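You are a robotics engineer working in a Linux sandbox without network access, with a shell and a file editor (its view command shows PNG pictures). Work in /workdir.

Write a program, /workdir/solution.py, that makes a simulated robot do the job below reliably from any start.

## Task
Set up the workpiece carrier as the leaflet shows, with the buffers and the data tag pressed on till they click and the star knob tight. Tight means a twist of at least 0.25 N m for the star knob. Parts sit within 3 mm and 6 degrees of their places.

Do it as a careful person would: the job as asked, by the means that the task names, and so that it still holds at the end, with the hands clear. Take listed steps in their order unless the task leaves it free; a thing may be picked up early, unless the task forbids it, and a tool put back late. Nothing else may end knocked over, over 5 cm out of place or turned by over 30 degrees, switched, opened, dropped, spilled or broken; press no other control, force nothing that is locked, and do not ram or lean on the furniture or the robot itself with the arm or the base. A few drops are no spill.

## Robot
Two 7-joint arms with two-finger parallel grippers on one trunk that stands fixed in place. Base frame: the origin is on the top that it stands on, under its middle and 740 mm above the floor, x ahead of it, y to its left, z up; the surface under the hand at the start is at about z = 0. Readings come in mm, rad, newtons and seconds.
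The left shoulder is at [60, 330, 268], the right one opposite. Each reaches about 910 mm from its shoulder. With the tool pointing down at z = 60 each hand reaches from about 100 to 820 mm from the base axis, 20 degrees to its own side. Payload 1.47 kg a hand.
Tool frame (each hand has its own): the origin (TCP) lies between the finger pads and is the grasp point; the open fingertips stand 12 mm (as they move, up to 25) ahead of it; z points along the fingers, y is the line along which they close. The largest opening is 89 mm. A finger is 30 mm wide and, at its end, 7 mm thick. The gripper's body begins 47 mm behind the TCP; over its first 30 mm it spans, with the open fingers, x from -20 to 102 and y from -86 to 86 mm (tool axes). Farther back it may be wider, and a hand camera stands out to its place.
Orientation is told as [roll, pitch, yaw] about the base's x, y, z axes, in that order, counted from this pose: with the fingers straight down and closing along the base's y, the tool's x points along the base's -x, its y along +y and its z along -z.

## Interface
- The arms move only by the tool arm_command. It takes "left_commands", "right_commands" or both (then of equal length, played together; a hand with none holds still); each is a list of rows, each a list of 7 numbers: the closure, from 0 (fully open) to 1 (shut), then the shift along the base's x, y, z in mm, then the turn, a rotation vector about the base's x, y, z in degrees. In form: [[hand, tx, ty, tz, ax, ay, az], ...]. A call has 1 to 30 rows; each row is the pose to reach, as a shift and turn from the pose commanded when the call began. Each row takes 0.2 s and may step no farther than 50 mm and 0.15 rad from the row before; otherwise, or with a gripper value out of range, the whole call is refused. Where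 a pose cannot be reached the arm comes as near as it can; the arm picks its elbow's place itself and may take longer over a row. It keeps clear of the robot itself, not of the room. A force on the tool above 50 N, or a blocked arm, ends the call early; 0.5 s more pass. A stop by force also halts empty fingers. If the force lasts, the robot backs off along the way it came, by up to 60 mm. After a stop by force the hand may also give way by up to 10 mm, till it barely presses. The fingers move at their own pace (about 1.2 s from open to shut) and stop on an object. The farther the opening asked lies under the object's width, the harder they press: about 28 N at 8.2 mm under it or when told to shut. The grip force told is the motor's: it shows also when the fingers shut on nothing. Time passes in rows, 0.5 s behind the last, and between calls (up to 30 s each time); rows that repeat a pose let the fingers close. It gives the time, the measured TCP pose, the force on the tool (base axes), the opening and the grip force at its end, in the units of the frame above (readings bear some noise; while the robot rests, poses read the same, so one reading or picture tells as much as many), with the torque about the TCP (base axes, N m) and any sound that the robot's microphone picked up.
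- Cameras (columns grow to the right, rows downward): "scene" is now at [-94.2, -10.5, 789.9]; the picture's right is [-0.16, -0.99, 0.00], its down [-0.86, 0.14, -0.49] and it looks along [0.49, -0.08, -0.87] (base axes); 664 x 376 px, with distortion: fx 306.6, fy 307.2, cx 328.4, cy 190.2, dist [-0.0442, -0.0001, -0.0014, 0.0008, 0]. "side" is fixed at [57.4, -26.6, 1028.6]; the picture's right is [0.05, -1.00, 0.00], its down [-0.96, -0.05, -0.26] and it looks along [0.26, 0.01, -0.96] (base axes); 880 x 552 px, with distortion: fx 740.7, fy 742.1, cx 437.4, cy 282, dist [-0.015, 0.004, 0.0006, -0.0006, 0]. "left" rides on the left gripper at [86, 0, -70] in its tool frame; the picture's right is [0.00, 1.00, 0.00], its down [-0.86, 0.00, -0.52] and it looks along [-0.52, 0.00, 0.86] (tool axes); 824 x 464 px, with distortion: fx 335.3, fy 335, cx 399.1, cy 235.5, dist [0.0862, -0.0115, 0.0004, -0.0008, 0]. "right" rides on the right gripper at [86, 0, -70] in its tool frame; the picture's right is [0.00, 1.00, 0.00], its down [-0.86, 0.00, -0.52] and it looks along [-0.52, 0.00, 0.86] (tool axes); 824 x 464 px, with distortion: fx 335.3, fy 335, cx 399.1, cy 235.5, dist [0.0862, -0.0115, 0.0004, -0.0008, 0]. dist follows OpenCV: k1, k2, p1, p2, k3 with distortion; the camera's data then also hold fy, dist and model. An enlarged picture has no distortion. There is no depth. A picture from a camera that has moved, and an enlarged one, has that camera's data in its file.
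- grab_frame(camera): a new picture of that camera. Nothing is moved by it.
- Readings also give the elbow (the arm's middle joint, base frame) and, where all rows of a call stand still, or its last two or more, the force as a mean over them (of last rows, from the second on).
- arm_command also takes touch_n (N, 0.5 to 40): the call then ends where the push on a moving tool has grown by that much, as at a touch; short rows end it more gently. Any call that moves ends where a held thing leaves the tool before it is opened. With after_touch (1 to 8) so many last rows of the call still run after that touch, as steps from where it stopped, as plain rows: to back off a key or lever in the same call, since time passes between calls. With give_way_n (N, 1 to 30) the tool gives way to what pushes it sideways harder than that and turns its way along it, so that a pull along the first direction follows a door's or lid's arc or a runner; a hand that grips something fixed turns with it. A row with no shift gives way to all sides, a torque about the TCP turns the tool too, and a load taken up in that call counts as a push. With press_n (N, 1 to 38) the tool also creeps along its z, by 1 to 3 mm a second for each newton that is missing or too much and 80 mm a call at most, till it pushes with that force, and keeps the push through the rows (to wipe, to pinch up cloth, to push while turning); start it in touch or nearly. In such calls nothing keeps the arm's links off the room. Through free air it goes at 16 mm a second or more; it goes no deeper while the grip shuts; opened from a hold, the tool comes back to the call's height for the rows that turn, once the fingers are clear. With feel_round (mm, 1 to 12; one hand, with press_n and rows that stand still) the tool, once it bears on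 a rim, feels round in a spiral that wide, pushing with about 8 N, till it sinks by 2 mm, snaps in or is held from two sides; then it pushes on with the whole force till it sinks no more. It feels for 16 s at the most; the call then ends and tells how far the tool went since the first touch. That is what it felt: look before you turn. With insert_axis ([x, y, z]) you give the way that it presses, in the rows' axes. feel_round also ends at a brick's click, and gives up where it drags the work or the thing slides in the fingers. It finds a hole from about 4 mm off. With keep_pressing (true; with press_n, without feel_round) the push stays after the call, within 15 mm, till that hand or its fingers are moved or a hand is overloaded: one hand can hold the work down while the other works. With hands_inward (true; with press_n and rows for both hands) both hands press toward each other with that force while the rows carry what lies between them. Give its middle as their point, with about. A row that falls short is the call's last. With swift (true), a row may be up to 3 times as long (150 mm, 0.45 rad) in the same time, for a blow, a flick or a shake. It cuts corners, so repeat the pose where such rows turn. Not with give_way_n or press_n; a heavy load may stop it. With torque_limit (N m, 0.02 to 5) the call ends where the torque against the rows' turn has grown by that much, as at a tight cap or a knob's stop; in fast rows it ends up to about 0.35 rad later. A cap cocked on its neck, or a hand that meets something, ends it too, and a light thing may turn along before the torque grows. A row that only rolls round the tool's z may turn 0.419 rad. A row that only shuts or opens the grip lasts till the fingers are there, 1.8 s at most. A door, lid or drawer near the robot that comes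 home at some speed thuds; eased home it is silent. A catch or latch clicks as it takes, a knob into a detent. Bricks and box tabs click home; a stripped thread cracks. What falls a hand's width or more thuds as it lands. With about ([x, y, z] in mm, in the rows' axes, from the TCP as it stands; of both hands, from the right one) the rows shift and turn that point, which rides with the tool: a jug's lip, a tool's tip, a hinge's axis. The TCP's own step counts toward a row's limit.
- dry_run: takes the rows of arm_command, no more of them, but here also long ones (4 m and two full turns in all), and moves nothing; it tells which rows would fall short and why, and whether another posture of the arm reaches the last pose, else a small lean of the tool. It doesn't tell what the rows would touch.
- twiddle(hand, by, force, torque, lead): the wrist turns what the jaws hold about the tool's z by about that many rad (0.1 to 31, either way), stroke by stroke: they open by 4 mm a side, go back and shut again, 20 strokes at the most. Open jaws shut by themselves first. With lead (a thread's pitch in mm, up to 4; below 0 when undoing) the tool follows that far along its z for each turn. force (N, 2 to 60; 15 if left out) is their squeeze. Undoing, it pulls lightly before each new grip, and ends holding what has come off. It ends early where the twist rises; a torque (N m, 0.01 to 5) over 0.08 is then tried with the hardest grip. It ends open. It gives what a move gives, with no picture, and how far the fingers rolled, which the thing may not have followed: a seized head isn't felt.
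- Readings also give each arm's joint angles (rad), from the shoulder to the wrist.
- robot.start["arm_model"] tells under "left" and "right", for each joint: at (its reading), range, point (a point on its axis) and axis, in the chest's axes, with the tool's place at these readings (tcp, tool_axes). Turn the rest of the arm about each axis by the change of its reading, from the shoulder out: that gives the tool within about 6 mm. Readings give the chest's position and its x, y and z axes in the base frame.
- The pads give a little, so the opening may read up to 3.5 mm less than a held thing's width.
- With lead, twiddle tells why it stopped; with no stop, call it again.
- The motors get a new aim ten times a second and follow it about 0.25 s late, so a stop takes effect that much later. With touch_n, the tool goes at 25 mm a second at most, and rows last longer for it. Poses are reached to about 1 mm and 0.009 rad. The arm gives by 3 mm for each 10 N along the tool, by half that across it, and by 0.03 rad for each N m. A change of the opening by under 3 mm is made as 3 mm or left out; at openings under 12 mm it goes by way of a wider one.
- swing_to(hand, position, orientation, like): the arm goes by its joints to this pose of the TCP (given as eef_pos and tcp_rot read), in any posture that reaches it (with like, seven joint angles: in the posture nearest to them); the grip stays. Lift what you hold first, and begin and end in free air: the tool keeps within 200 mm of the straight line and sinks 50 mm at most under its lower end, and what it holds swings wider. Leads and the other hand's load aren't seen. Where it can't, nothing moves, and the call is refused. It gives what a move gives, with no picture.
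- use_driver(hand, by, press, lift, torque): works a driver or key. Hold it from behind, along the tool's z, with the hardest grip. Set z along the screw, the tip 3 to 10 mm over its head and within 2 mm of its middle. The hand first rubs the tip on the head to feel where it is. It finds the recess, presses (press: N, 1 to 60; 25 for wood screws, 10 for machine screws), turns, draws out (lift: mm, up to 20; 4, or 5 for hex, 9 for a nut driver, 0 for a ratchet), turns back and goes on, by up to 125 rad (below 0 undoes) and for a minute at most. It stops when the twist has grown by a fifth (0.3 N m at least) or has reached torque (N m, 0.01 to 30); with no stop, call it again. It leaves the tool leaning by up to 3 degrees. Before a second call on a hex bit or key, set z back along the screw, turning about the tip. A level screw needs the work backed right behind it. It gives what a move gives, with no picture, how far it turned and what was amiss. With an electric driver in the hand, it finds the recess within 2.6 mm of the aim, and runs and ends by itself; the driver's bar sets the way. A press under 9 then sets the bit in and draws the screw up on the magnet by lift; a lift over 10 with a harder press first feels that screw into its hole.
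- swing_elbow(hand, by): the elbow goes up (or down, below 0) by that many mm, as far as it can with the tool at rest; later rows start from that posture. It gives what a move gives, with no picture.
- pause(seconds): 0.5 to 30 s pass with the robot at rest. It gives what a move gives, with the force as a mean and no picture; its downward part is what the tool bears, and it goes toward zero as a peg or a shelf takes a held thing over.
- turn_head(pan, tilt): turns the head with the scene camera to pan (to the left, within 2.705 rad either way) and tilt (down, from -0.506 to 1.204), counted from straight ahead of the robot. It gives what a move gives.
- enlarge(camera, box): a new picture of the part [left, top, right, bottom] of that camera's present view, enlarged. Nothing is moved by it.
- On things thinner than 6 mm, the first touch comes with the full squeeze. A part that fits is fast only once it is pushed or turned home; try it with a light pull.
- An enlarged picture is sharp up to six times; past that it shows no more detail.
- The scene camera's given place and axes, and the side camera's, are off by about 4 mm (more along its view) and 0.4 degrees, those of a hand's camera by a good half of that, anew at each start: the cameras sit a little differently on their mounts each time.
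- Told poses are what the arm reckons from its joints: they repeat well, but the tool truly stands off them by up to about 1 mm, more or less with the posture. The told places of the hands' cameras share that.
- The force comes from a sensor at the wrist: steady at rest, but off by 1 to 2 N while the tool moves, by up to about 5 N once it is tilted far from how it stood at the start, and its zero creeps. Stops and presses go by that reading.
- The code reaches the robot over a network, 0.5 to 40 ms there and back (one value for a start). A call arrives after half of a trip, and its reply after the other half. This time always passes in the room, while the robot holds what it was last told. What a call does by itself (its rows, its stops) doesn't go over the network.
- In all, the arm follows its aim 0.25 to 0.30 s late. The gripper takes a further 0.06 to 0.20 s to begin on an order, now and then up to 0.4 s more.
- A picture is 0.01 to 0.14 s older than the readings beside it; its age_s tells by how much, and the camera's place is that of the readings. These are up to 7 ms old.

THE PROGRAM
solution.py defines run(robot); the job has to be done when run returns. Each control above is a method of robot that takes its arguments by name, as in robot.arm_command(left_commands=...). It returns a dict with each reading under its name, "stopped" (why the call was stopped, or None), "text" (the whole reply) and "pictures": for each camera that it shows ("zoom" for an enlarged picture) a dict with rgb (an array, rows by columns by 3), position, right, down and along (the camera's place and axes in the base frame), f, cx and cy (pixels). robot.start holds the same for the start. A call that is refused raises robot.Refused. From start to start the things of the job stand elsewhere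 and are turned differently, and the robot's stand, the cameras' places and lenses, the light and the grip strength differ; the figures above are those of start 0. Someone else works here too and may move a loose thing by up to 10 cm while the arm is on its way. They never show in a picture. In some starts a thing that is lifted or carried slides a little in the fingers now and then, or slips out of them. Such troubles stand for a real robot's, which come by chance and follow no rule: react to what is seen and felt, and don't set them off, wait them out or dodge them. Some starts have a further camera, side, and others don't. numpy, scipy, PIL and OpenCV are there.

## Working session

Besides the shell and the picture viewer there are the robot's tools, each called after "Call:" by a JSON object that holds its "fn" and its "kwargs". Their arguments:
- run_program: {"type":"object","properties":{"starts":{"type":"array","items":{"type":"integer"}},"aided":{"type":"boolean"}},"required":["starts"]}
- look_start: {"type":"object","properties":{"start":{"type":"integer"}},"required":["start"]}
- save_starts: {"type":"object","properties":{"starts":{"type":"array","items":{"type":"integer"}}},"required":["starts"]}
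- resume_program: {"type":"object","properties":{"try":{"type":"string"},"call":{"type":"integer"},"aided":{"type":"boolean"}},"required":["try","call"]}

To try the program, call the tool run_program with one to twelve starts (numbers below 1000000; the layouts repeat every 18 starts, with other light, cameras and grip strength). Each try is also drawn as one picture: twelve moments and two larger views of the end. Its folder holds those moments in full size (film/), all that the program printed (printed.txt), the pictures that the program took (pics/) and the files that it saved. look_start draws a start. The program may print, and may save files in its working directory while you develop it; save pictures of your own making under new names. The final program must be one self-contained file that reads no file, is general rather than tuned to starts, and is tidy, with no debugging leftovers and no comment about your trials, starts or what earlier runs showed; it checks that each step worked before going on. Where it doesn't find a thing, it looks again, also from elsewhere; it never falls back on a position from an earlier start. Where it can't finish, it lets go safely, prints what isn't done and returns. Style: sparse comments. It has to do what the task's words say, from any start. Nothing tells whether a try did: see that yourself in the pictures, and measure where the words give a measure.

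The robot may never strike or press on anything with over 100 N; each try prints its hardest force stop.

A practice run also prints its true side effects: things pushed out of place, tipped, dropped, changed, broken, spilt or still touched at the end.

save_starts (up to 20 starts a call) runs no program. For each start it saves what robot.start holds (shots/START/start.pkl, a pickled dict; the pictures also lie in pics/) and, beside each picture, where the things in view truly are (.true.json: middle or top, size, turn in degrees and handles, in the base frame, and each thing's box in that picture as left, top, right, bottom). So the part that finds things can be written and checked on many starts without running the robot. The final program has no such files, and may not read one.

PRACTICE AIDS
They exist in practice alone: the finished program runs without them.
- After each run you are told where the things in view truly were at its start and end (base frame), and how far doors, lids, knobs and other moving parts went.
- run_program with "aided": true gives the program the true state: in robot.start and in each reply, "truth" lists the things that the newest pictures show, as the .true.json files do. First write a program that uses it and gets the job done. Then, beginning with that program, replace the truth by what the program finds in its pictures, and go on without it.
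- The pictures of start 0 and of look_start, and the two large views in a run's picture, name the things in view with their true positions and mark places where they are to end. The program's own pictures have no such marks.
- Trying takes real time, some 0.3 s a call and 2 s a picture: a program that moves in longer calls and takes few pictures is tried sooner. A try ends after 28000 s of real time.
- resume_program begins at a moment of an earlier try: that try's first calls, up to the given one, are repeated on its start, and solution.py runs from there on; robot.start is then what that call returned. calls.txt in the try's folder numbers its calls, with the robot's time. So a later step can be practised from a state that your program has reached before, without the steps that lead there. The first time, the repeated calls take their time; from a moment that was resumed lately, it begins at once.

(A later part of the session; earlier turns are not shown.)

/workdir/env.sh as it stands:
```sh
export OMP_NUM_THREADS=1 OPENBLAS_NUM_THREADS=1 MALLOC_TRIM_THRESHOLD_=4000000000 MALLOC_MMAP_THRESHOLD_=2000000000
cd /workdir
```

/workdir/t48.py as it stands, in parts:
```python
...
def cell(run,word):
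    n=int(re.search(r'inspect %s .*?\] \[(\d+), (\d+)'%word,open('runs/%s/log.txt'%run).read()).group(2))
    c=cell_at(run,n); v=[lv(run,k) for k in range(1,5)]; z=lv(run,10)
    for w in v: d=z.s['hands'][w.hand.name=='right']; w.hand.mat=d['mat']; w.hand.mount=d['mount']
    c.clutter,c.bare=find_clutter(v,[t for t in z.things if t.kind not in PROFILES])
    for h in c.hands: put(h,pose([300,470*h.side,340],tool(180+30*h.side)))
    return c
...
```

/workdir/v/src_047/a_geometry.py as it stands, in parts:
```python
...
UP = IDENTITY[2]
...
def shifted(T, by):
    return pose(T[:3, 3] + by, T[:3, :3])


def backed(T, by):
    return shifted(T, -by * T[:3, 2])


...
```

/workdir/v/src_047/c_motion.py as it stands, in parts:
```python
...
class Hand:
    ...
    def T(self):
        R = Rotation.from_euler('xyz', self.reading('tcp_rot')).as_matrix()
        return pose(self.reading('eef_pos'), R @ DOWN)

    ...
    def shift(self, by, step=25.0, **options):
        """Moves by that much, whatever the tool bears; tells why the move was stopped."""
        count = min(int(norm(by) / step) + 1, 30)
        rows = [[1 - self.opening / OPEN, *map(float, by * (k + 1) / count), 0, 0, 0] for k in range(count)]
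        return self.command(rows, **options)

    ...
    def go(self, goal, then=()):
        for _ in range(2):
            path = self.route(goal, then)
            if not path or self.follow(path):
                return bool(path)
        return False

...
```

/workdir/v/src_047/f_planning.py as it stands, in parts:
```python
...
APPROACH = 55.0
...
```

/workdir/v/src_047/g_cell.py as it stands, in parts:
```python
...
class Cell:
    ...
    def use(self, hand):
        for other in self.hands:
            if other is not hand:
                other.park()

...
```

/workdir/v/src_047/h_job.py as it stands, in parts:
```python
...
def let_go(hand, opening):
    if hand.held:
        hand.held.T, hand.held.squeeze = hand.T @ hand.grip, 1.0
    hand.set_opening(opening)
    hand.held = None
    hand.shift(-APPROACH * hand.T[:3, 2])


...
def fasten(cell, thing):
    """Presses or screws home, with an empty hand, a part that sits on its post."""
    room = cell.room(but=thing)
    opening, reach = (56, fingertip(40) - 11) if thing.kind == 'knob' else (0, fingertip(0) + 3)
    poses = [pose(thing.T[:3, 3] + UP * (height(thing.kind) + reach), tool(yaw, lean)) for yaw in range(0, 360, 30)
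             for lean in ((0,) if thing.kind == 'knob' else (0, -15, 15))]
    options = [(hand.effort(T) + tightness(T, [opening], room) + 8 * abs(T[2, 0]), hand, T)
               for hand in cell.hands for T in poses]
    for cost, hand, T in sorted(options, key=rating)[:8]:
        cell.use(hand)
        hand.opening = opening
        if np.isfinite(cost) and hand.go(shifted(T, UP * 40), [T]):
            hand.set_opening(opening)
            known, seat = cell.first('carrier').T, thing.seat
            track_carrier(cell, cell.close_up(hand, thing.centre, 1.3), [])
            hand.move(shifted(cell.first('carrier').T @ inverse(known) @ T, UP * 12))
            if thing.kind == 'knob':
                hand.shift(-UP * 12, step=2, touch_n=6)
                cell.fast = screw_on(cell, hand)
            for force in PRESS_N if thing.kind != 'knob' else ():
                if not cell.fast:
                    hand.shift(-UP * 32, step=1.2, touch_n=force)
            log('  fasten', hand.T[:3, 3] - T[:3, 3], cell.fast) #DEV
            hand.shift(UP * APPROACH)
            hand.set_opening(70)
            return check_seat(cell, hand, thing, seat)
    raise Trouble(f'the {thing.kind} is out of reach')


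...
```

```bash
cd /workdir && . ./env.sh && python3 - <<'EOF'
p='src/h_job.py'
s=open(p).read()
old="""    hand.held = None
    hand.shift(-APPROACH * hand.T[:3, 2])
"""
new="""    hand.held, clear = None, backed(hand.T, APPROACH)
    hand.shift(clear[:3, 3] - hand.T[:3, 3])
    if hand.T[2, 3] < clear[2, 3] - 10:
        hand.shift(UP * (clear[2, 3] - hand.T[2, 3]))
"""
assert s.count(old)==1
s=s.replace(old,new)
old="""        cell.use(hand)
        hand.opening = opening
        if np.isfinite(cost) and hand.go(shifted(T, UP * 40), [T]):
"""
new="""        cell.use(hand)
        if np.isfinite(cost) and hand.go(shifted(T, UP * 40), [T]):
"""
assert s.count(old)==1
s=s.replace(old,new)
open(p,'w').write(s)
EOF
sed -n 92,98p src/a_geometry.py; cat build.sh
echo "--- other shifts that fell short in logged runs"
grep -h -E "out of reach, approached" runs/04[2-7]_start*/trace.txt runs/03[3-9]_start*/trace.txt 2>/dev/null | sed -E 's/ +/ /g; s/\[ /[/g' | sed -E 's/F \[[^]]*\]//; s/q \[[^]]*\]//; s/(left|right) hand out of reach, approached as far as the arm can//' | cut -c1-200 | head -60
```

```text
def backed(T, by):
    return shifted(T, -by * T[:3, 2])


def heading(T):
#!/bin/bash
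# build.sh lib -> lib.py ; build.sh dev [FILE..] -> solution.py with logging ; build.sh final -> clean solution.py
cd /workdir
cat src/[a-h]_*.py | grep -v '#DEV$' > lib.py
if [ "$1" = dev ]; then shift; cat src/[a-h]_*.py src/x_log.py "$@" > solution.py; python3 -c "import solution"; fi
if [ "$1" = final ]; then cp lib.py solution.py; python3 -c "import solution"; fi
--- other shifts that fell short in logged runs
 565.1 swing_e r 0 {'by': 125.09692148502455} [215.4 -49.3 180.3]  gap 69.6  : row 1 / stops so far: 1, the hardest at 50 N
 592.4 swing_e r 0 {'by': 62.587600330824955} [251.7 -100.1 66.2]  gap 26.7  : row 1 / stops so far: 1, the hardest at 50 N
 599.7 swing_e r 0 {'by': 66.76959097548513} [295.3 -211.8 159.9]  gap 28.4  : row 1 / stops so far: 1, the hardest at 50 N
1160.7 swing_e r 0 {'by': 54.63551771959385} [352.9 -99.7 161.8]  gap 22.1  : row 1 / stops so far: 1, the hardest at 50 N
 837.9 swing_e r 0 {'by': 106.94306353144555} [299.9 -469.5 339.9]  gap 48.8  : row 1
1006.8 swing_e r 0 {'by': 64.1637450338161} [300.5 -470.1 339.5]  gap 48.8  : row 1
1416.0 swing_e r 0 {'by': 57.69513835828553} [299.7 -469.3 339.7]  gap 48.8  : row 1
 350.9 swing_e l 0 {'by': 30.569252213821756} [289.7 139.8 389.7]  gap 67.1  : row 1
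 786.1 swing_e r 0 {'by': 52.65064451887491} [301. -74.3 180.3]  gap 33.9  : row 1
 803.2 swing_e r 0 {'by': 78.77762902341078} [264.3 -123.2 89.7]  gap 12.0  : row 1
 351.2 swing_e l 0 {'by': 136.51749860793797} [299.2 469.7 340.7]  gap 73.6  : row 1
 797.6 swing_e r 0 {'by': 176.73030271829907} [256.1 -538.7 141.7]  gap 34.0  : row 1
1137.4 swing_e r 0 {'by': 289.87300153072493} [171.1 -223. 63.1]  gap 11.9  : row 1
 534.8 swing_e l 0 {'by': 114.81269861575538} [300.2 469.3 340. ]  gap 70.4  : row 1
 781.1 swing_e l 0 {'by': 147.22276388953816} [218.1 220.6 69.2]  gap 40.9  : row 1
 465.8 swing_e l 0 {'by': 51.54676012754493} [300.6 469.3 340.1]  gap 72.4  : row 1
 609.5 swing_e l 0 {'by': 92.68354303258064} [358.3 273.2 111.3]  gap 67.1  : row 1
 587.9 swing_e r 0 {'by': 63.61400337628186} [299.9 -470.1 339.4]  gap 53.6  : row 1
 767.5 swing_e l 0 {'by': 136.99045594114193} [299.5 470.3 340.7]  gap 79.2  : row 1
 567.2 arm_com l 3 {} [209.3 -73.9 52.9]  gap 44.1  : row 1 (row 1: the arm would meet the other arm; short by 10.0 mm and 0.0 rad)
 440.4 swing_e l 0 {'by': 159.85278588049005} [269.6 287.1 70.5]  gap 34.8  : row 1
 465.7 swing_e l 0 {'by': 31.025980328802234} [255.3 135.9 389.3]  gap 72.3  : row 1
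 721.7 swing_e l 0 {'by': 56.273876953504384} [300.1 469.3 339.8]  gap 57.3  : row 1
1660.7 swing_e l 0 {'by': 187.79973688374025} [204.4 266.6 71. ]  gap 31.5  : row 1
1687.1 swing_e l 0 {'by': 27.066571452154562} [255.1 135.8 389.7]  gap 69.6  : row 1
 528.7 swing_e r 0 {'by': 54.380784038634204} [300.6 -74.1 180.1]  gap 33.9  : row 1
 547.0 swing_e r 0 {'by': 76.52311898427809} [264.4 -123.8 88.4]  gap 11.5  : row 1
 684.9 swing_e l 0 {'by': 66.45540778736574} [216.7 220.7 68.8]  gap 40.9  : row 1
 571.1 swing_e r 0 {'by': 59.12029693590944} [299.9 -469.5 340.1]  gap 53.6  : row 1
 821.0 arm_com l 3 {} [402.8 -98.5 58.2]  gap 29.6  : row 3 (row 3: the arm is stretched; short by 19.0 mm and 0.0 rad)
 577.0 arm_com r 3 {} [198.6 74.5 98.8]  gap 18.0  : row 3 (row 3: the arm would meet the other arm; short by 18.0 mm and 0.0 rad)
 668.9 swing_e r 0 {'by': 73.12212012127299} [300.4 -470.3 339.3]  gap 53.7  : row 1
 700.3 swing_e l 0 {'by': 193.0401105994123} [206.6 267. 70.9]  gap 32.1  : row 1
 488.1 swing_e r 0 {'by': 89.58418114461062} [286.7 -175.7 180.1]  gap 33.4  : row 1
 507.5 swing_e r 0 {'by': 51.08383688180777} [286.6 -94.8 107. ]  gap 12.2  : row 1
 517.8 swing_e r 0 {'by': 82.5229008259343} [269.2 -85.1 121. ]  gap 17.9  : row 1
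 394.1 arm_com l 3 {'touch_n': 15} [311.3 196.3 79.6]  gap 48.1  : row 3 (row 3: the arm would meet the robot's body; short by 26.0 mm and 0.0 rad)
 394.9 swing_e l 0 {'by': 127.54232954372662} [311.5 196.2 79.9]  gap 48.1  : row 1
 410.9 swing_e l 0 {'by': 198.3498753173228} [307.6 148.4 64.3]  gap 35.2  : row 1
 564.6 swing_e r 0 {'by': 52.70852816119401} [301.8 -75.1 179.9]  gap 33.9  : row 1
 582.7 swing_e r 0 {'by': 50.31878593254663} [264.9 -123.9 88.4]  gap 11.9  : row 1
 645.3 swing_e r 0 {'by': 350.1790649240286} [118.4 -155.6 139.2]  gap 18.0  : row 1
 795.9 swing_e r 0 {'by': 61.30482309424548} [249.1 -21.5 179.8]  gap 34.0  : row 1
 815.5 swing_e r 0 {'by': 83.15198383175658} [213.8 -71.9 88.9]  gap 11.5  : row 1
 419.6 swing_e r 0 {'by': 55.27478599775998} [191.2 -447.2 64.5]  gap 28.1  : row 1
 490.4 swing_e r 0 {'by': 90.07286555307388} [286.4 -176. 180.6]  gap 33.4  : row 1
 510.0 swing_e r 0 {'by': 52.968167303906284} [286.2 -94.6 107. ]  gap 12.2  : row 1
 519.7 swing_e r 0 {'by': 82.50329716774087} [269.5 -84.8 120.8]  gap 17.9  : row 1
 693.6 swing_e r 0 {'by': 62.886143999763874} [300.1 -469.9 339.3]  gap 48.8  : row 1
```

```bash
cd /workdir && . ./env.sh && ./build.sh final && wc -l solution.py && awk 'length>120' solution.py | wc -l && grep -n -E "#DEV|log\(|log_|open\(|pickle|truth|imwrite" solution.py; python3 -m pyflakes solution.py 2>/dev/null | head; cp -r src v/src_048 && cp solution.py v/solution_048.py; grep -n "#" solution.py | cut -c1-160
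```

```text
2141 solution.py
0
718:    r, g, b = np.log(colours + 8).T
725:    r, g, b = np.moveaxis(np.log(rgb / mat + 0.08), -1, 0)
739:    shades = np.log(rgb + 30)
1139:    light = np.log(sample(view.smooth(0.8), pixels).mean(2) + 20)
1150:    light = np.log(sample(view.smooth(0.8), view.project(np.array([ring, rubber]))).mean(2) + 20)
21:# ---------------------------------------------------------------- geometry
137:# ---------------------------------------------------------------- the kit
139:# Outlines of the round things as (radius, height), from the foot up.
154:# Radii of the circles that show on the under side and on the top.
169:# Flat things: size, circles on the top as (x, y, radius), and what stands on the top.
211:# The robot lets no hand come closer to the arms' columns than this.
251:# ---------------------------------------------------------------- arms
585:# ---------------------------------------------------------------- outlines and pictures
946:# ---------------------------------------------------------------- finding things
1289:# ---------------------------------------------------------------- grasps
1291:# Where the fingers may take a part: from and to which height, and its width there.
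1298:# Up to which tilt a part that is let go falls on its foot, and between which tilts on its side.
1342:        # Edge to edge and off the middle, for a plate that lies beside the pins.
1349:        # End to end, which only serves to fetch a lying part out of a tight spot.
1466:        # A lying part rolls aside, so one finger may come down close along it.
1586:# ---------------------------------------------------------------- looking
1588:# Poses from which a hand sees its half of the table: x, y, z, bearing and lean; each round looks from elsewhere.
1809:# ---------------------------------------------------------------- the job
1811:# The leaflet's steps: the part and its seat on the carrier.
1816:# How high above its seat a part meets its post or hole, and how low it has to get to count as threaded on.
2113:                        # A part that does not click is looked at again, taken off and put on anew.
```

Call:
{"fn": "run_program", "kwargs": {"starts": [216,217,218,219,220,221,222,223,224,225,226,227]}}

```text
start 216: the program ran to its end; ended at 863 s after 466 calls; force stops 0; side effects: none; picture: runs/048_start216/film.png
truly, at the start (base frame, mm): carrier plate middle [361.0, -41.0, 39.0], turned -159.0 degrees; brass bush middle [365.0, -225.0, 22.0], turned -90.0 degrees; thin locating pin middle [247.0, -249.0, 27.0], turned -136.0 degrees; brass bush middle [365.0, -345.0, 22.0], turned -90.0 degrees; thick locating pin middle [266.0, -128.0, 11.0], turned 1.0 degrees; nest plate middle [435.0, -285.0, 38.0], turned -90.0 degrees; thick washer middle [310.0, 220.0, 16.0], turned -90.0 degrees; corner buffer middle [369.0, 301.0, 22.0], turned -126.0 degrees; corner buffer middle [445.0, 110.0, 17.0], turned 106.0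 degrees; corner buffer middle [295.0, 313.0, 22.0], turned 112.0 degrees; corner buffer middle [259.0, 112.0, 17.0], turned -34.0 degrees; star knob middle [461.0, 177.0, 26.0], turned -86.0 degrees; data tag middle [368.0, 130.0, 19.0], turned -127.0 degrees; leaflet middle [617.0, -94.0, 133.0], turned -89.0 degrees; buffer board middle [370.0, 220.0, 9.0], turned -90.0 degrees; pin board middle [370.0, -285.0, 15.0], turned -90.0 degrees
truly, at the end (base frame, mm): carrier plate middle [362.0, -42.0, 39.0], turned -159.0 degrees; brass bush middle [395.0, -29.0, 18.0], turned -75.0 degrees; thin locating pin middle [395.0, -29.0, 37.0], turned 129.0 degrees; brass bush middle [328.0, -54.0, 17.0], turned -41.0 degrees; thick locating pin middle [328.0, -54.0, 37.0], turned -120.0 degrees; nest plate middle [362.0, -41.0, 49.0], turned -160.0 degrees; thick washer middle [362.0, -42.0, 61.0], turned -173.0 degrees; corner buffer middle [463.0, -72.0, 30.0], turned -136.0 degrees; corner buffer middle [418.0, 48.0, 30.0], turned 107.0 degrees; corner buffer middle [306.0, -131.0, 30.0], turned 36.0 degrees; corner buffer middle [261.0, -11.0, 30.0], turned -30.0 degrees; star knob middle [362.0, -42.0, 79.0], turned -169.0 degrees; data tag middle [342.0, 12.0, 27.0], turned -139.0 degrees; orange wiper middle [352.0, 507.0, 19.0], its own corners [[253.0, 486.0, 26.0], [265.0, 563.0, 1.0], [451.0, 606.0, 1.0], [323.0, 463.0, 10.0]], 28% lying open; pin board middle [370.0, -285.0, 15.0], turned -90.0 degrees; blue t-shirt middle [571.0, 526.0, 46.0], its own corners (two of the hem, then the upper outer ends) [[473.0, 569.0, 2.0], [505.0, 551.0, 1.0], [474.0, 486.0, 31.0], [475.0, 501.0, 4.0]], the middle of its top edge [630.0, 505.0, 79.0], 13% lying open
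the knob is not between the fingers; looking again

start 217: the program ran to its end; ended at 1129 s after 564 calls; force stops 0; side effects: none; picture: runs/048_start217/film.png
truly, at the start (base frame, mm): carrier plate middle [328.0, -94.0, 39.0], turned 3.0 degrees; brass bush middle [200.0, -442.0, 12.0], turned 135.0 degrees; thin locating pin middle [249.0, -225.0, 27.0], turned -118.0 degrees; brass bush middle [327.0, -421.0, 22.0], turned -92.0 degrees; thick locating pin middle [271.0, -388.0, 32.0], turned -92.0 degrees; nest plate middle [399.0, -363.0, 38.0], turned -92.0 degrees; thick washer middle [288.0, 64.0, 14.0], turned -108.0 degrees; corner buffer middle [382.0, 221.0, 22.0], turned 97.0 degrees; corner buffer middle [400.0, 93.0, 22.0], turned 145.0 degrees; corner buffer middle [320.0, 187.0, 22.0], turned 162.0 degrees; corner buffer middle [306.0, 261.0, 22.0], turned -143.0 degrees; star knob middle [441.0, 210.0, 14.0], turned 23.0 degrees; data tag middle [267.0, 179.0, 19.0], turned -85.0 degrees; leaflet middle [569.0, -82.0, 133.0], turned -88.0 degrees; buffer board middle [323.0, 169.0, 9.0], turned -83.0 degrees; pin board middle [334.0, -361.0, 15.0], turned -92.0 degrees
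truly, at the end (base frame, mm): carrier plate middle [328.0, -94.0, 39.0], turned 3.0 degrees; brass bush middle [365.0, -92.0, 17.0], turned 137.0 degrees; thin locating pin middle [292.0, -96.0, 37.0], turned 4.0 degrees; brass bush middle [292.0, -96.0, 18.0], turned -47.0 degrees; thick locating pin middle [365.0, -93.0, 37.0], turned -143.0 degrees; nest plate middle [328.0, -95.0, 49.0], turned 3.0 degrees; thick washer middle [328.0, -94.0, 61.0], turned -179.0 degrees; corner buffer middle [247.0, -162.0, 30.0], turned 47.0 degrees; corner buffer middle [241.0, -35.0, 30.0], turned 143.0 degrees; corner buffer middle [409.0, -26.0, 30.0], turned 135.0 degrees; corner buffer middle [415.0, -154.0, 30.0], turned -78.0 degrees; star knob middle [328.0, -94.0, 79.0], turned 29.0 degrees; data tag middle [331.0, -151.0, 27.0], turned -128.0 degrees; orange wiper middle [302.0, 457.0, 19.0], its own corners [[203.0, 436.0, 26.0], [215.0, 513.0, 1.0], [401.0, 556.0, 1.0], [273.0, 413.0, 10.0]], 28% lying open; pin board middle [334.0, -361.0, 15.0], turned -92.0 degrees; blue t-shirt middle [521.0, 476.0, 46.0], its own corners (two of the hem, then the upper outer ends) [[423.0, 519.0, 2.0], [455.0, 501.0, 1.0], [424.0, 436.0, 31.0], [425.0, 451.0, 4.0]], the middle of its top edge [580.0, 455.0, 79.0], 13% lying open
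the bush slipped out; looking again
stopped in row 6 (right hand): the held thing left the tool; looking again
the thick pin did not come along; looking again

start 218: the program ran to its end; ended at 746 s after 395 calls; force stops 0; side effects: none; picture: runs/048_start218/film.png
truly, at the start (base frame, mm): carrier plate middle [340.0, -18.0, 39.0], turned 161.0 degrees; brass bush middle [308.0, -399.0, 12.0], turned 81.0 degrees; thin locating pin middle [198.0, -316.0, 27.0], turned 140.0 degrees; brass bush middle [445.0, -313.0, 12.0], turned -7.0 degrees; thick locating pin middle [309.0, -173.0, 27.0], turned -99.0 degrees; nest plate middle [385.0, -285.0, 38.0], turned -90.0 degrees; thick washer middle [275.0, 258.0, 16.0], turned -98.0 degrees; corner buffer middle [419.0, 328.0, 22.0], turned 99.0 degrees; corner buffer middle [441.0, 161.0, 19.0], turned -109.0 degrees; corner buffer middle [341.0, 295.0, 22.0], turned 82.0 degrees; corner buffer middle [328.0, 174.0, 22.0], turned -52.0 degrees; star knob middle [260.0, 175.0, 26.0], turned 174.0 degrees; data tag middle [283.0, 318.0, 19.0], turned 82.0 degrees; leaflet middle [577.0, -39.0, 133.0], turned -91.0 degrees; buffer board middle [335.0, 250.0, 9.0], turned -98.0 degrees; blue t-shirt middle [521.0, 526.0, 46.0], its own corners (two of the hem, then the upper outer ends) [[423.0, 569.0, 2.0], [455.0, 551.0, 1.0], [424.0, 486.0, 31.0], [425.0, 501.0, 4.0]], the middle of its top edge [580.0, 505.0, 79.0], 13% lying open
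truly, at the end (base frame, mm): carrier plate middle [340.0, -18.0, 39.0], turned 161.0 degrees; brass bush middle [306.0, -6.0, 17.0], turned 144.0 degrees; thin locating pin middle [374.0, -29.0, 37.0], turned -75.0 degrees; brass bush middle [374.0, -29.0, 18.0], turned 19.0 degrees; thick locating pin middle [306.0, -6.0, 37.0], turned -71.0 degrees; nest plate middle [339.0, -17.0, 49.0], turned 161.0 degrees; thick washer middle [341.0, -18.0, 61.0], turned 172.0 degrees; corner buffer middle [399.0, -106.0, 30.0], turned 44.0 degrees; corner buffer middle [281.0, 70.0, 30.0], turned 175.0 degrees; corner buffer middle [440.0, 15.0, 30.0], turned 100.0 degrees; corner buffer middle [240.0, -51.0, 30.0], turned -77.0 degrees; star knob middle [340.0, -18.0, 79.0], turned 110.0 degrees; data tag middle [359.0, 36.0, 27.0], turned 113.0 degrees; orange wiper middle [302.0, 507.0, 19.0], its own corners [[203.0, 486.0, 26.0], [215.0, 563.0, 1.0], [401.0, 606.0, 1.0], [273.0, 463.0, 10.0]], 28% lying open; blue t-shirt middle [521.0, 526.0, 46.0], its own corners (two of the hem, then the upper outer ends) [[423.0, 569.0, 2.0], [455.0, 551.0, 1.0], [424.0, 486.0, 31.0], [425.0, 501.0, 4.0]], the middle of its top edge [580.0, 505.0, 79.0], 13% lying open; pin board middle [320.0, -285.0, 15.0], turned -90.0 degrees

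start 219: the program ran to its end; ended at 1218 s after 631 calls; force stops 0; side effects: none; picture: runs/048_start219/film.png
truly, at the start (base frame, mm): carrier plate middle [259.0, 15.0, 39.0], turned -97.0 degrees; brass bush middle [107.0, -197.0, 12.0], turned -19.0 degrees; thin locating pin middle [265.0, -123.0, 27.0], turned 160.0 degrees; brass bush middle [269.0, -318.0, 22.0], turned -95.0 degrees; thick locating pin middle [153.0, -286.0, 11.0], turned -16.0 degrees; nest plate middle [343.0, -264.0, 38.0], turned -95.0 degrees; thick washer middle [233.0, 297.0, 16.0], turned -7.0 degrees; corner buffer middle [374.0, 349.0, 22.0], turned 16.0 degrees; corner buffer middle [393.0, 227.0, 22.0], turned 157.0 degrees; corner buffer middle [306.0, 308.0, 22.0], turned 84.0 degrees; corner buffer middle [296.0, 218.0, 22.0], turned 84.0 degrees; star knob middle [250.0, 361.0, 26.0], turned -16.0 degrees; data tag middle [308.0, 168.0, 19.0], turned -170.0 degrees; leaflet middle [535.0, 20.0, 133.0], turned -90.0 degrees; buffer board middle [301.0, 263.0, 9.0], turned -96.0 degrees; pin board middle [278.0, -259.0, 15.0], turned -95.0 degrees
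truly, at the end (base frame, mm): carrier plate middle [259.0, 15.0, 39.0], turned -97.0 degrees; brass bush middle [255.0, -21.0, 17.0], turned -133.0 degrees; thin locating pin middle [263.0, 51.0, 37.0], turned -50.0 degrees; brass bush middle [263.0, 51.0, 18.0], turned 4.0 degrees; thick locating pin middle [255.0, -21.0, 37.0], turned 8.0 degrees; nest plate middle [259.0, 15.0, 49.0], turned -96.0 degrees; thick washer middle [258.0, 15.0, 61.0], turned 83.0 degrees; corner buffer middle [205.0, 105.0, 30.0], turned -81.0 degrees; corner buffer middle [185.0, -61.0, 30.0], turned 66.0 degrees; corner buffer middle [332.0, 91.0, 30.0], turned 85.0 degrees; corner buffer middle [313.0, -76.0, 30.0], turned 47.0 degrees; star knob middle [259.0, 15.0, 79.0], turned -117.0 degrees; data tag middle [202.0, 21.0, 27.0], turned 159.0 degrees; orange wiper middle [252.0, 557.0, 19.0], its own corners [[153.0, 536.0, 26.0], [165.0, 613.0, 1.0], [351.0, 656.0, 1.0], [223.0, 512.0, 10.0]], 28% lying open; blue t-shirt middle [472.0, 576.0, 46.0], its own corners (two of the hem, then the upper outer ends) [[373.0, 619.0, 2.0], [405.0, 600.0, 1.0], [375.0, 536.0, 31.0], [375.0, 551.0, 4.0]], the middle of its top edge [530.0, 554.0, 79.0], 13% lying open; pin board middle [311.0, -262.0, 15.0], turned -95.0 degrees
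stopped in row 3 (right hand): the held thing left the tool; looking again
stopped in row 5 (right hand): the held thing left the tool; looking again

start 220: the program ran to its end; ended at 1188 s after 614 calls; force stops 0; side effects: none; picture: runs/048_start220/film.png
truly, at the start (base frame, mm): carrier plate middle [276.0, 15.0, 39.0], turned -94.0 degrees; brass bush middle [253.0, -99.0, 18.0], turned 170.0 degrees; thin locating pin middle [483.0, -280.0, 11.0], turned -64.0 degrees; brass bush middle [238.0, -388.0, 12.0], turned 50.0 degrees; thick locating pin middle [143.0, -228.0, 11.0], turned 87.0 degrees; nest plate middle [385.0, -235.0, 38.0], turned -90.0 degrees; thick washer middle [355.0, 171.0, 14.0], turned 116.0 degrees; corner buffer middle [373.0, 363.0, 22.0], turned 95.0 degrees; corner buffer middle [445.0, 209.0, 16.0], turned 107.0 degrees; corner buffer middle [310.0, 281.0, 22.0], turned -99.0 degrees; corner buffer middle [409.0, 302.0, 22.0], turned -76.0 degrees; star knob middle [239.0, 206.0, 26.0], turned 104.0 degrees; data tag middle [260.0, 330.0, 19.0], turned 90.0 degrees; leaflet middle [571.0, -58.0, 133.0], turned -91.0 degrees; pin board middle [320.0, -235.0, 15.0], turned -90.0 degrees; buffer board middle [320.0, 270.0, 9.0], turned -90.0 degrees
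truly, at the end (base frame, mm): carrier plate middle [275.0, 16.0, 39.0], turned -93.0 degrees; brass bush middle [277.0, 52.0, 18.0], turned 174.0 degrees; thin locating pin middle [276.0, 52.0, 37.0], turned 23.0 degrees; brass bush middle [273.0, -20.0, 17.0], turned -168.0 degrees; thick locating pin middle [273.0, -20.0, 37.0], turned 65.0 degrees; nest plate middle [274.0, 16.0, 49.0], turned -93.0 degrees; thick washer middle [275.0, 16.0, 61.0], turned -37.0 degrees; corner buffer middle [334.0, -72.0, 30.0], turned 43.0 degrees; corner buffer middle [206.0, -64.0, 30.0], turned 55.0 degrees; corner buffer middle [216.0, 104.0, 30.0], turned -148.0 degrees; corner buffer middle [344.0, 96.0, 30.0], turned -70.0 degrees; star knob middle [275.0, 16.0, 79.0], turned 51.0 degrees; data tag middle [218.0, 19.0, 27.0], turned 121.0 degrees; orange wiper middle [302.0, 557.0, 19.0], its own corners [[203.0, 536.0, 26.0], [215.0, 613.0, 1.0], [401.0, 656.0, 1.0], [273.0, 513.0, 10.0]], 28% lying open; blue t-shirt middle [521.0, 576.0, 46.0], its own corners (two of the hem, then the upper outer ends) [[423.0, 619.0, 2.0], [455.0, 601.0, 1.0], [424.0, 536.0, 31.0], [425.0, 551.0, 4.0]], the middle of its top edge [580.0, 555.0, 79.0], 13% lying open; buffer board middle [320.0, 270.0, 9.0], turned -90.0 degrees
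the buffer is not in its seat; looking again

start 221: the program ran to its end; ended at 1165 s after 617 calls; force stops 0; side effects: none; picture: runs/048_start221/film.png
truly, at the start (base frame, mm): carrier plate middle [247.0, 69.0, 39.0], turned -89.0 degrees; brass bush middle [161.0, -103.0, 12.0], turned 85.0 degrees; thin locating pin middle [197.0, -185.0, 32.0], turned -86.0 degrees; brass bush middle [259.0, -271.0, 22.0], turned -86.0 degrees; thick locating pin middle [221.0, -64.0, 27.0], turned 125.0 degrees; nest plate middle [325.0, -206.0, 38.0], turned -86.0 degrees; thick washer middle [203.0, 332.0, 16.0], turned -95.0 degrees; corner buffer middle [356.0, 388.0, 22.0], turned -45.0 degrees; corner buffer middle [287.0, 253.0, 22.0], turned 53.0 degrees; corner buffer middle [267.0, 371.0, 22.0], turned 85.0 degrees; corner buffer middle [379.0, 239.0, 17.0], turned 3.0 degrees; star knob middle [218.0, 221.0, 14.0], turned -20.0 degrees; data tag middle [220.0, 417.0, 19.0], turned 58.0 degrees; leaflet middle [524.0, 143.0, 133.0], turned -91.0 degrees; blue t-shirt middle [472.0, 626.0, 46.0], its own corners (two of the hem, then the upper outer ends) [[373.0, 669.0, 2.0], [405.0, 650.0, 1.0], [375.0, 586.0, 31.0], [375.0, 601.0, 4.0]], the middle of its top edge [530.0, 604.0, 79.0], 13% lying open; orange wiper middle [252.0, 607.0, 19.0], its own corners [[153.0, 586.0, 26.0], [165.0, 663.0, 1.0], [351.0, 706.0, 1.0], [223.0, 562.0, 10.0]], 28% lying open
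truly, at the end (base frame, mm): carrier plate middle [247.0, 69.0, 39.0], turned -89.0 degrees; brass bush middle [247.0, 33.0, 17.0], turned 76.0 degrees; thin locating pin middle [246.0, 105.0, 37.0], turned -164.0 degrees; brass bush middle [246.0, 105.0, 18.0], turned -24.0 degrees; thick locating pin middle [247.0, 34.0, 37.0], turned 141.0 degrees; nest plate middle [247.0, 70.0, 49.0], turned -89.0 degrees; thick washer middle [246.0, 68.0, 61.0], turned 32.0 degrees; corner buffer middle [310.0, 153.0, 30.0], turned -84.0 degrees; corner buffer middle [182.0, 152.0, 30.0], turned 12.0 degrees; corner buffer middle [311.0, -15.0, 30.0], turned -83.0 degrees; corner buffer middle [183.0, -16.0, 30.0], turned -164.0 degrees; star knob middle [247.0, 69.0, 79.0], turned -124.0 degrees; data tag middle [190.0, 68.0, 27.0], turned 33.0 degrees; orange wiper middle [252.0, 607.0, 19.0], its own corners [[153.0, 586.0, 26.0], [165.0, 663.0, 1.0], [351.0, 706.0, 1.0], [223.0, 562.0, 10.0]], 28% lying open; buffer board middle [263.0, 327.0, 9.0], turned -95.0 degrees; blue t-shirt middle [472.0, 626.0, 46.0], its own corners (two of the hem, then the upper outer ends) [[373.0, 669.0, 2.0], [405.0, 650.0, 1.0], [375.0, 586.0, 31.0], [375.0, 601.0, 4.0]], the middle of its top edge [530.0, 604.0, 79.0], 13% lying open
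stopped in row 9 (right hand): the held thing left the tool; looking again
the thick pin did not come along; looking again
the washer did not come along; looking again
the washer did not come along; looking again
the washer did not come along; looking again

start 222: the program ran to its end; ended at 873 s after 453 calls; force stops 0; side effects: none; picture: runs/048_start222/film.png
truly, at the start (base frame, mm): carrier plate middle [334.0, -46.0, 39.0], turned 15.0 degrees; brass bush middle [482.0, -317.0, 12.0], turned 86.0 degrees; thin locating pin middle [161.0, -179.0, 11.0], turned 80.0 degrees; brass bush middle [311.0, -352.0, 22.0], turned -92.0 degrees; thick locating pin middle [255.0, -320.0, 32.0], turned -92.0 degrees; nest plate middle [383.0, -294.0, 38.0], turned -92.0 degrees; thick washer middle [251.0, 220.0, 16.0], turned -94.0 degrees; corner buffer middle [401.0, 203.0, 22.0], turned 30.0 degrees; corner buffer middle [388.0, 121.0, 22.0], turned 49.0 degrees; corner buffer middle [354.0, 304.0, 22.0], turned 120.0 degrees; corner buffer middle [312.0, 204.0, 22.0], turned 90.0 degrees; star knob middle [247.0, 160.0, 26.0], turned 86.0 degrees; data tag middle [255.0, 280.0, 19.0], turned 86.0 degrees; buffer board middle [311.0, 215.0, 9.0], turned -94.0 degrees; leaflet middle [570.0, -52.0, 133.0], turned -92.0 degrees; pin board middle [318.0, -292.0, 15.0], turned -92.0 degrees
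truly, at the end (base frame, mm): carrier plate middle [334.0, -45.0, 39.0], turned 15.0 degrees; brass bush middle [368.0, -36.0, 17.0], turned -157.0 degrees; thin locating pin middle [299.0, -55.0, 37.0], turned 68.0 degrees; brass bush middle [298.0, -54.0, 18.0], turned 0.0 degrees; thick locating pin middle [368.0, -36.0, 37.0], turned -173.0 degrees; nest plate middle [334.0, -45.0, 49.0], turned 16.0 degrees; thick washer middle [334.0, -45.0, 61.0], turned -140.0 degrees; corner buffer middle [269.0, -129.0, 30.0], turned -14.0 degrees; corner buffer middle [398.0, 39.0, 30.0], turned 54.0 degrees; corner buffer middle [431.0, -85.0, 30.0], turned 85.0 degrees; corner buffer middle [236.0, -5.0, 30.0], turned 57.0 degrees; star knob middle [334.0, -45.0, 79.0], turned 6.0 degrees; data tag middle [349.0, -100.0, 27.0], turned 157.0 degrees; orange wiper middle [302.0, 507.0, 19.0], its own corners [[203.0, 486.0, 26.0], [215.0, 563.0, 1.0], [401.0, 606.0, 1.0], [273.0, 463.0, 10.0]], 28% lying open; pin board middle [318.0, -292.0, 15.0], turned -92.0 degrees; blue t-shirt middle [521.0, 526.0, 46.0], its own corners (two of the hem, then the upper outer ends) [[423.0, 569.0, 2.0], [455.0, 551.0, 1.0], [424.0, 486.0, 31.0], [425.0, 501.0, 4.0]], the middle of its top edge [580.0, 505.0, 79.0], 13% lying open

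start 223: the program ran to its end; ended at 981 s after 505 calls; force stops 0; side effects: none; picture: runs/048_start223/film.png
truly, at the start (base frame, mm): carrier plate middle [270.0, -44.0, 39.0], turned -23.0 degrees; brass bush middle [326.0, -222.0, 22.0], turned -87.0 degrees; thin locating pin middle [199.0, -376.0, 27.0], turned -138.0 degrees; brass bush middle [331.0, -342.0, 22.0], turned -87.0 degrees; thick locating pin middle [195.0, -233.0, 27.0], turned 172.0 degrees; nest plate middle [398.0, -279.0, 38.0], turned -87.0 degrees; thick washer middle [365.0, 320.0, 13.0], turned 28.0 degrees; corner buffer middle [394.0, 112.0, 17.0], turned 26.0 degrees; corner buffer middle [428.0, 241.0, 22.0], turned 141.0 degrees; corner buffer middle [330.0, 240.0, 22.0], turned -149.0 degrees; corner buffer middle [320.0, 175.0, 22.0], turned 90.0 degrees; star knob middle [232.0, 165.0, 26.0], turned 0.0 degrees; data tag middle [245.0, 289.0, 19.0], turned -53.0 degrees; leaflet middle [575.0, -35.0, 133.0], turned -87.0 degrees; orange wiper middle [302.0, 507.0, 19.0], its own corners [[203.0, 486.0, 26.0], [215.0, 563.0, 1.0], [401.0, 606.0, 1.0], [273.0, 463.0, 10.0]], 28% lying open; pin board middle [333.0, -282.0, 15.0], turned -87.0 degrees
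truly, at the end (base frame, mm): carrier plate middle [271.0, -44.0, 39.0], turned -23.0 degrees; brass bush middle [237.0, -30.0, 18.0], turned -9.0 degrees; thin locating pin middle [237.0, -30.0, 37.0], turned -159.0 degrees; brass bush middle [304.0, -57.0, 17.0], turned -44.0 degrees; thick locating pin middle [304.0, -58.0, 37.0], turned -141.0 degrees; nest plate middle [270.0, -44.0, 49.0], turned -23.0 degrees; thick washer middle [270.0, -43.0, 61.0], turned 77.0 degrees; corner buffer middle [323.0, -135.0, 30.0], turned -38.0 degrees; corner buffer middle [168.0, -70.0, 30.0], turned 89.0 degrees; corner buffer middle [218.0, 48.0, 30.0], turned 172.0 degrees; corner buffer middle [373.0, -17.0, 30.0], turned 66.0 degrees; star knob middle [271.0, -44.0, 79.0], turned -104.0 degrees; data tag middle [248.0, -96.0, 27.0], turned 19.0 degrees; orange wiper middle [302.0, 507.0, 19.0], its own corners [[203.0, 486.0, 26.0], [215.0, 563.0, 1.0], [401.0, 606.0, 1.0], [273.0, 463.0, 10.0]], 28% lying open; blue t-shirt middle [521.0, 526.0, 46.0], its own corners (two of the hem, then the upper outer ends) [[423.0, 569.0, 2.0], [455.0, 551.0, 1.0], [424.0, 486.0, 31.0], [425.0, 501.0, 4.0]], the middle of its top edge [580.0, 505.0, 79.0], 13% lying open; pin board middle [333.0, -282.0, 15.0], turned -87.0 degrees
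the thin pin is not where it was seen; looking again
the thin pin is not where it was seen; looking again
the knob is not between the fingers; looking again

start 224: the program ran to its end; ended at 955 s after 518 calls; force stops 0; side effects: none; picture: runs/048_start224/film.png
truly, at the start (base frame, mm): carrier plate middle [353.0, 17.0, 39.0], turned 127.0 degrees; brass bush middle [260.0, -293.0, 12.0], turned -173.0 degrees; thin locating pin middle [325.0, -205.0, 32.0], turned -91.0 degrees; brass bush middle [284.0, -399.0, 12.0], turned 111.0 degrees; thick locating pin middle [207.0, -191.0, 11.0], turned -91.0 degrees; nest plate middle [451.0, -238.0, 38.0], turned -91.0 degrees; thick washer middle [448.0, 369.0, 14.0], turned -112.0 degrees; corner buffer middle [398.0, 286.0, 22.0], turned 170.0 degrees; corner buffer middle [447.0, 183.0, 22.0], turned 12.0 degrees; corner buffer middle [494.0, 259.0, 17.0], turned 100.0 degrees; corner buffer middle [372.0, 198.0, 22.0], turned -94.0 degrees; star knob middle [189.0, 178.0, 14.0], turned 79.0 degrees; data tag middle [341.0, 355.0, 19.0], turned 2.0 degrees; leaflet middle [624.0, -20.0, 133.0], turned -89.0 degrees; buffer board middle [370.0, 270.0, 9.0], turned -90.0 degrees; orange wiper middle [352.0, 557.0, 19.0], its own corners [[253.0, 536.0, 26.0], [265.0, 613.0, 1.0], [451.0, 656.0, 1.0], [323.0, 512.0, 10.0]], 28% lying open
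truly, at the end (base frame, mm): carrier plate middle [353.0, 16.0, 39.0], turned 127.0 degrees; brass bush middle [375.0, -12.0, 18.0], turned -35.0 degrees; thin locating pin middle [375.0, -12.0, 37.0], turned -67.0 degrees; brass bush middle [332.0, 45.0, 17.0], turned -170.0 degrees; thick locating pin middle [332.0, 45.0, 37.0], turned 79.0 degrees; nest plate middle [353.0, 17.0, 49.0], turned 127.0 degrees; thick washer middle [353.0, 17.0, 61.0], turned -117.0 degrees; corner buffer middle [455.0, -12.0, 30.0], turned 163.0 degrees; corner buffer middle [251.0, 44.0, 30.0], turned -29.0 degrees; corner buffer middle [353.0, 122.0, 30.0], turned 130.0 degrees; corner buffer middle [353.0, -89.0, 30.0], turned -81.0 degrees; star knob middle [353.0, 16.0, 79.0], turned -178.0 degrees; data tag middle [398.0, 51.0, 27.0], turned -53.0 degrees; orange wiper middle [352.0, 557.0, 19.0], its own corners [[253.0, 536.0, 26.0], [265.0, 613.0, 1.0], [451.0, 656.0, 1.0], [323.0, 512.0, 10.0]], 28% lying open; buffer board middle [370.0, 270.0, 9.0], turned -90.0 degrees; pin board middle [386.0, -236.0, 15.0], turned -91.0 degrees

start 225: the program ran to its end; ended at 841 s after 450 calls; force stops 0; side effects: none; picture: runs/048_start225/film.png
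truly, at the start (base frame, mm): carrier plate middle [262.0, -34.0, 39.0], turned 64.0 degrees; brass bush middle [326.0, -234.0, 22.0], turned -81.0 degrees; thin locating pin middle [165.0, -299.0, 11.0], turned 99.0 degrees; brass bush middle [345.0, -352.0, 22.0], turned -81.0 degrees; thick locating pin middle [366.0, -449.0, 11.0], turned 10.0 degrees; nest plate middle [405.0, -282.0, 38.0], turned -81.0 degrees; thick washer middle [262.0, 254.0, 16.0], turned -91.0 degrees; corner buffer middle [388.0, 296.0, 22.0], turned 89.0 degrees; corner buffer middle [417.0, 225.0, 22.0], turned -67.0 degrees; corner buffer middle [332.0, 161.0, 22.0], turned -81.0 degrees; corner buffer middle [350.0, 233.0, 22.0], turned 29.0 degrees; star knob middle [266.0, 170.0, 26.0], turned 70.0 degrees; data tag middle [263.0, 314.0, 19.0], turned 89.0 degrees; buffer board middle [322.0, 253.0, 9.0], turned -91.0 degrees; leaflet middle [585.0, -30.0, 133.0], turned -90.0 degrees; blue t-shirt middle [521.0, 526.0, 46.0], its own corners (two of the hem, then the upper outer ends) [[423.0, 569.0, 2.0], [455.0, 551.0, 1.0], [424.0, 486.0, 31.0], [425.0, 501.0, 4.0]], the middle of its top edge [580.0, 505.0, 79.0], 13% lying open
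truly, at the end (base frame, mm): carrier plate middle [262.0, -34.0, 39.0], turned 64.0 degrees; brass bush middle [247.0, -66.0, 18.0], turned -45.0 degrees; thin locating pin middle [247.0, -66.0, 37.0], turned 173.0 degrees; brass bush middle [278.0, -1.0, 17.0], turned -15.0 degrees; thick locating pin middle [278.0, -1.0, 37.0], turned 89.0 degrees; nest plate middle [263.0, -33.0, 49.0], turned 64.0 degrees; thick washer middle [263.0, -33.0, 61.0], turned -133.0 degrees; corner buffer middle [357.0, 14.0, 30.0], turned 41.0 degrees; corner buffer middle [283.0, -137.0, 30.0], turned -123.0 degrees; corner buffer middle [242.0, 70.0, 30.0], turned -105.0 degrees; corner buffer middle [168.0, -81.0, 30.0], turned -37.0 degrees; star knob middle [263.0, -34.0, 79.0], turned 12.0 degrees; data tag middle [314.0, -58.0, 27.0], turned 138.0 degrees; orange wiper middle [302.0, 507.0, 19.0], its own corners [[203.0, 486.0, 26.0], [215.0, 563.0, 1.0], [401.0, 606.0, 1.0], [273.0, 463.0, 10.0]], 28% lying open; blue t-shirt middle [521.0, 526.0, 46.0], its own corners (two of the hem, then the upper outer ends) [[423.0, 569.0, 2.0], [455.0, 551.0, 1.0], [424.0, 486.0, 31.0], [425.0, 501.0, 4.0]], the middle of its top edge [580.0, 505.0, 79.0], 13% lying open; pin board middle [341.0, -292.0, 15.0], turned -81.0 degrees

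start 226: the program ran to its end; ended at 1047 s after 541 calls; force stops 0; side effects: none; picture: runs/048_start226/film.png
truly, at the start (base frame, mm): carrier plate middle [296.0, 7.0, 39.0], turned 98.0 degrees; brass bush middle [395.0, -111.0, 12.0], turned 110.0 degrees; thin locating pin middle [208.0, -205.0, 32.0], turned -90.0 degrees; brass bush middle [265.0, -295.0, 22.0], turned -90.0 degrees; thick locating pin middle [160.0, -349.0, 27.0], turned 120.0 degrees; nest plate middle [335.0, -235.0, 38.0], turned -90.0 degrees; thick washer middle [395.0, 311.0, 10.0], turned 87.0 degrees; corner buffer middle [391.0, 177.0, 18.0], turned -91.0 degrees; corner buffer middle [392.0, 236.0, 17.0], turned 83.0 degrees; corner buffer middle [352.0, 376.0, 17.0], turned -41.0 degrees; corner buffer middle [295.0, 249.0, 22.0], turned 154.0 degrees; star knob middle [241.0, 154.0, 15.0], turned 118.0 degrees; data tag middle [249.0, 317.0, 19.0], turned -33.0 degrees; leaflet middle [536.0, 34.0, 133.0], turned -90.0 degrees; blue t-shirt middle [472.0, 576.0, 46.0], its own corners (two of the hem, then the upper outer ends) [[373.0, 619.0, 2.0], [405.0, 600.0, 1.0], [375.0, 536.0, 31.0], [375.0, 551.0, 4.0]], the middle of its top edge [530.0, 554.0, 79.0], 13% lying open; buffer board middle [270.0, 270.0, 9.0], turned -90.0 degrees
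truly, at the end (base frame, mm): carrier plate middle [295.0, 7.0, 39.0], turned 98.0 degrees; brass bush middle [290.0, 43.0, 17.0], turned 139.0 degrees; thin locating pin middle [300.0, -28.0, 37.0], turned 162.0 degrees; brass bush middle [300.0, -28.0, 18.0], turned -72.0 degrees; thick locating pin middle [290.0, 43.0, 37.0], turned -47.0 degrees; nest plate middle [294.0, 8.0, 49.0], turned 98.0 degrees; thick washer middle [295.0, 7.0, 61.0], turned 151.0 degrees; corner buffer middle [370.0, -67.0, 30.0], turned 140.0 degrees; corner buffer middle [346.0, 100.0, 30.0], turned 0.0 degrees; corner buffer middle [243.0, -85.0, 30.0], turned -53.0 degrees; corner buffer middle [220.0, 81.0, 30.0], turned 76.0 degrees; star knob middle [295.0, 7.0, 79.0], turned -178.0 degrees; data tag middle [351.0, 15.0, 27.0], turned 32.0 degrees; orange wiper middle [252.0, 557.0, 19.0], its own corners [[153.0, 536.0, 26.0], [165.0, 613.0, 1.0], [351.0, 656.0, 1.0], [223.0, 512.0, 10.0]], 28% lying open; blue t-shirt middle [472.0, 576.0, 46.0], its own corners (two of the hem, then the upper outer ends) [[373.0, 619.0, 2.0], [405.0, 600.0, 1.0], [375.0, 536.0, 31.0], [375.0, 551.0, 4.0]], the middle of its top edge [530.0, 554.0, 79.0], 13% lying open; buffer board middle [270.0, 270.0, 9.0], turned -90.0 degrees
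stopped in row 2 (right hand): the held thing left the tool; looking again

start 227: the program ran to its end; ended at 1254 s after 643 calls; force stops 0; side effects: none; picture: runs/048_start227/film.png
truly, at the start (base frame, mm): carrier plate middle [223.0, -38.0, 39.0], turned 156.0 degrees; brass bush middle [329.0, -227.0, 22.0], turned -93.0 degrees; thin locating pin middle [197.0, -313.0, 27.0], turned 150.0 degrees; brass bush middle [254.0, -405.0, 12.0], turned 44.0 degrees; thick locating pin middle [173.0, -193.0, 11.0], turned -92.0 degrees; nest plate middle [396.0, -290.0, 38.0], turned -93.0 degrees; thick washer middle [396.0, 319.0, 14.0], turned 151.0 degrees; corner buffer middle [413.0, 240.0, 22.0], turned -178.0 degrees; corner buffer middle [243.0, 131.0, 22.0], turned -34.0 degrees; corner buffer middle [334.0, 322.0, 20.0], turned 42.0 degrees; corner buffer middle [304.0, 205.0, 22.0], turned -104.0 degrees; star knob middle [311.0, 40.0, 14.0], turned -98.0 degrees; data tag middle [259.0, 331.0, 15.0], turned -180.0 degrees; leaflet middle [568.0, -55.0, 133.0], turned -92.0 degrees; buffer board middle [320.0, 220.0, 9.0], turned -90.0 degrees; orange wiper middle [302.0, 507.0, 19.0], its own corners [[203.0, 486.0, 26.0], [215.0, 563.0, 1.0], [401.0, 606.0, 1.0], [273.0, 462.0, 10.0]], 28% lying open
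truly, at the end (base frame, mm): carrier plate middle [223.0, -38.0, 39.0], turned 156.0 degrees; brass bush middle [256.0, -53.0, 18.0], turned -6.0 degrees; thin locating pin middle [257.0, -53.0, 37.0], turned -42.0 degrees; brass bush middle [190.0, -24.0, 17.0], turned -38.0 degrees; thick locating pin middle [191.0, -24.0, 37.0], turned -58.0 degrees; nest plate middle [224.0, -38.0, 49.0], turned 156.0 degrees; thick washer middle [223.0, -38.0, 61.0], turned 167.0 degrees; corner buffer middle [326.0, -14.0, 30.0], turned 136.0 degrees; corner buffer middle [274.0, -131.0, 30.0], turned 32.0 degrees; corner buffer middle [172.0, 54.0, 30.0], turned 139.0 degrees; corner buffer middle [120.0, -63.0, 30.0], turned -151.0 degrees; star knob middle [223.0, -38.0, 79.0], turned 100.0 degrees; data tag middle [246.0, 14.0, 27.0], turned 136.0 degrees; orange wiper middle [302.0, 507.0, 19.0], its own corners [[203.0, 486.0, 26.0], [215.0, 563.0, 1.0], [401.0, 606.0, 1.0], [273.0, 462.0, 10.0]], 28% lying open; blue t-shirt middle [522.0, 526.0, 46.0], its own corners (two of the hem, then the upper outer ends) [[423.0, 569.0, 2.0], [455.0, 550.0, 1.0], [425.0, 486.0, 31.0], [425.0, 501.0, 4.0]], the middle of its top edge [580.0, 504.0, 79.0], 13% lying open; pin board middle [331.0, -288.0, 15.0], turned -93.0 degrees
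the tag is not between the fingers; looking again
the thin pin cannot be grasped; looking again
```

```bash
cd /workdir && . ./env.sh && ls runs/048_start216/film | tail -5 && python3 - <<'EOF'
from PIL import Image
import glob
for f in sorted(glob.glob('runs/048_start216/film/*'))[-4:]:
    print(f, Image.open(f).size)
print(Image.open('runs/048_start216/film.png').size)
EOF
ls runs/048_start216/pics | tail -4; grep -h "not done" runs/048_start*/printed.txt
```

```text
07_327s.png
08_410s.png
09_506s.png
10_749s.png
11_863s.png
runs/048_start216/film/08_410s.png (640, 400)
runs/048_start216/film/09_506s.png (640, 400)
runs/048_start216/film/10_749s.png (640, 400)
runs/048_start216/film/11_863s.png (640, 400)
(1280, 1000)
498_zoom.json
498_zoom.png
511_zoom.json
511_zoom.png
```

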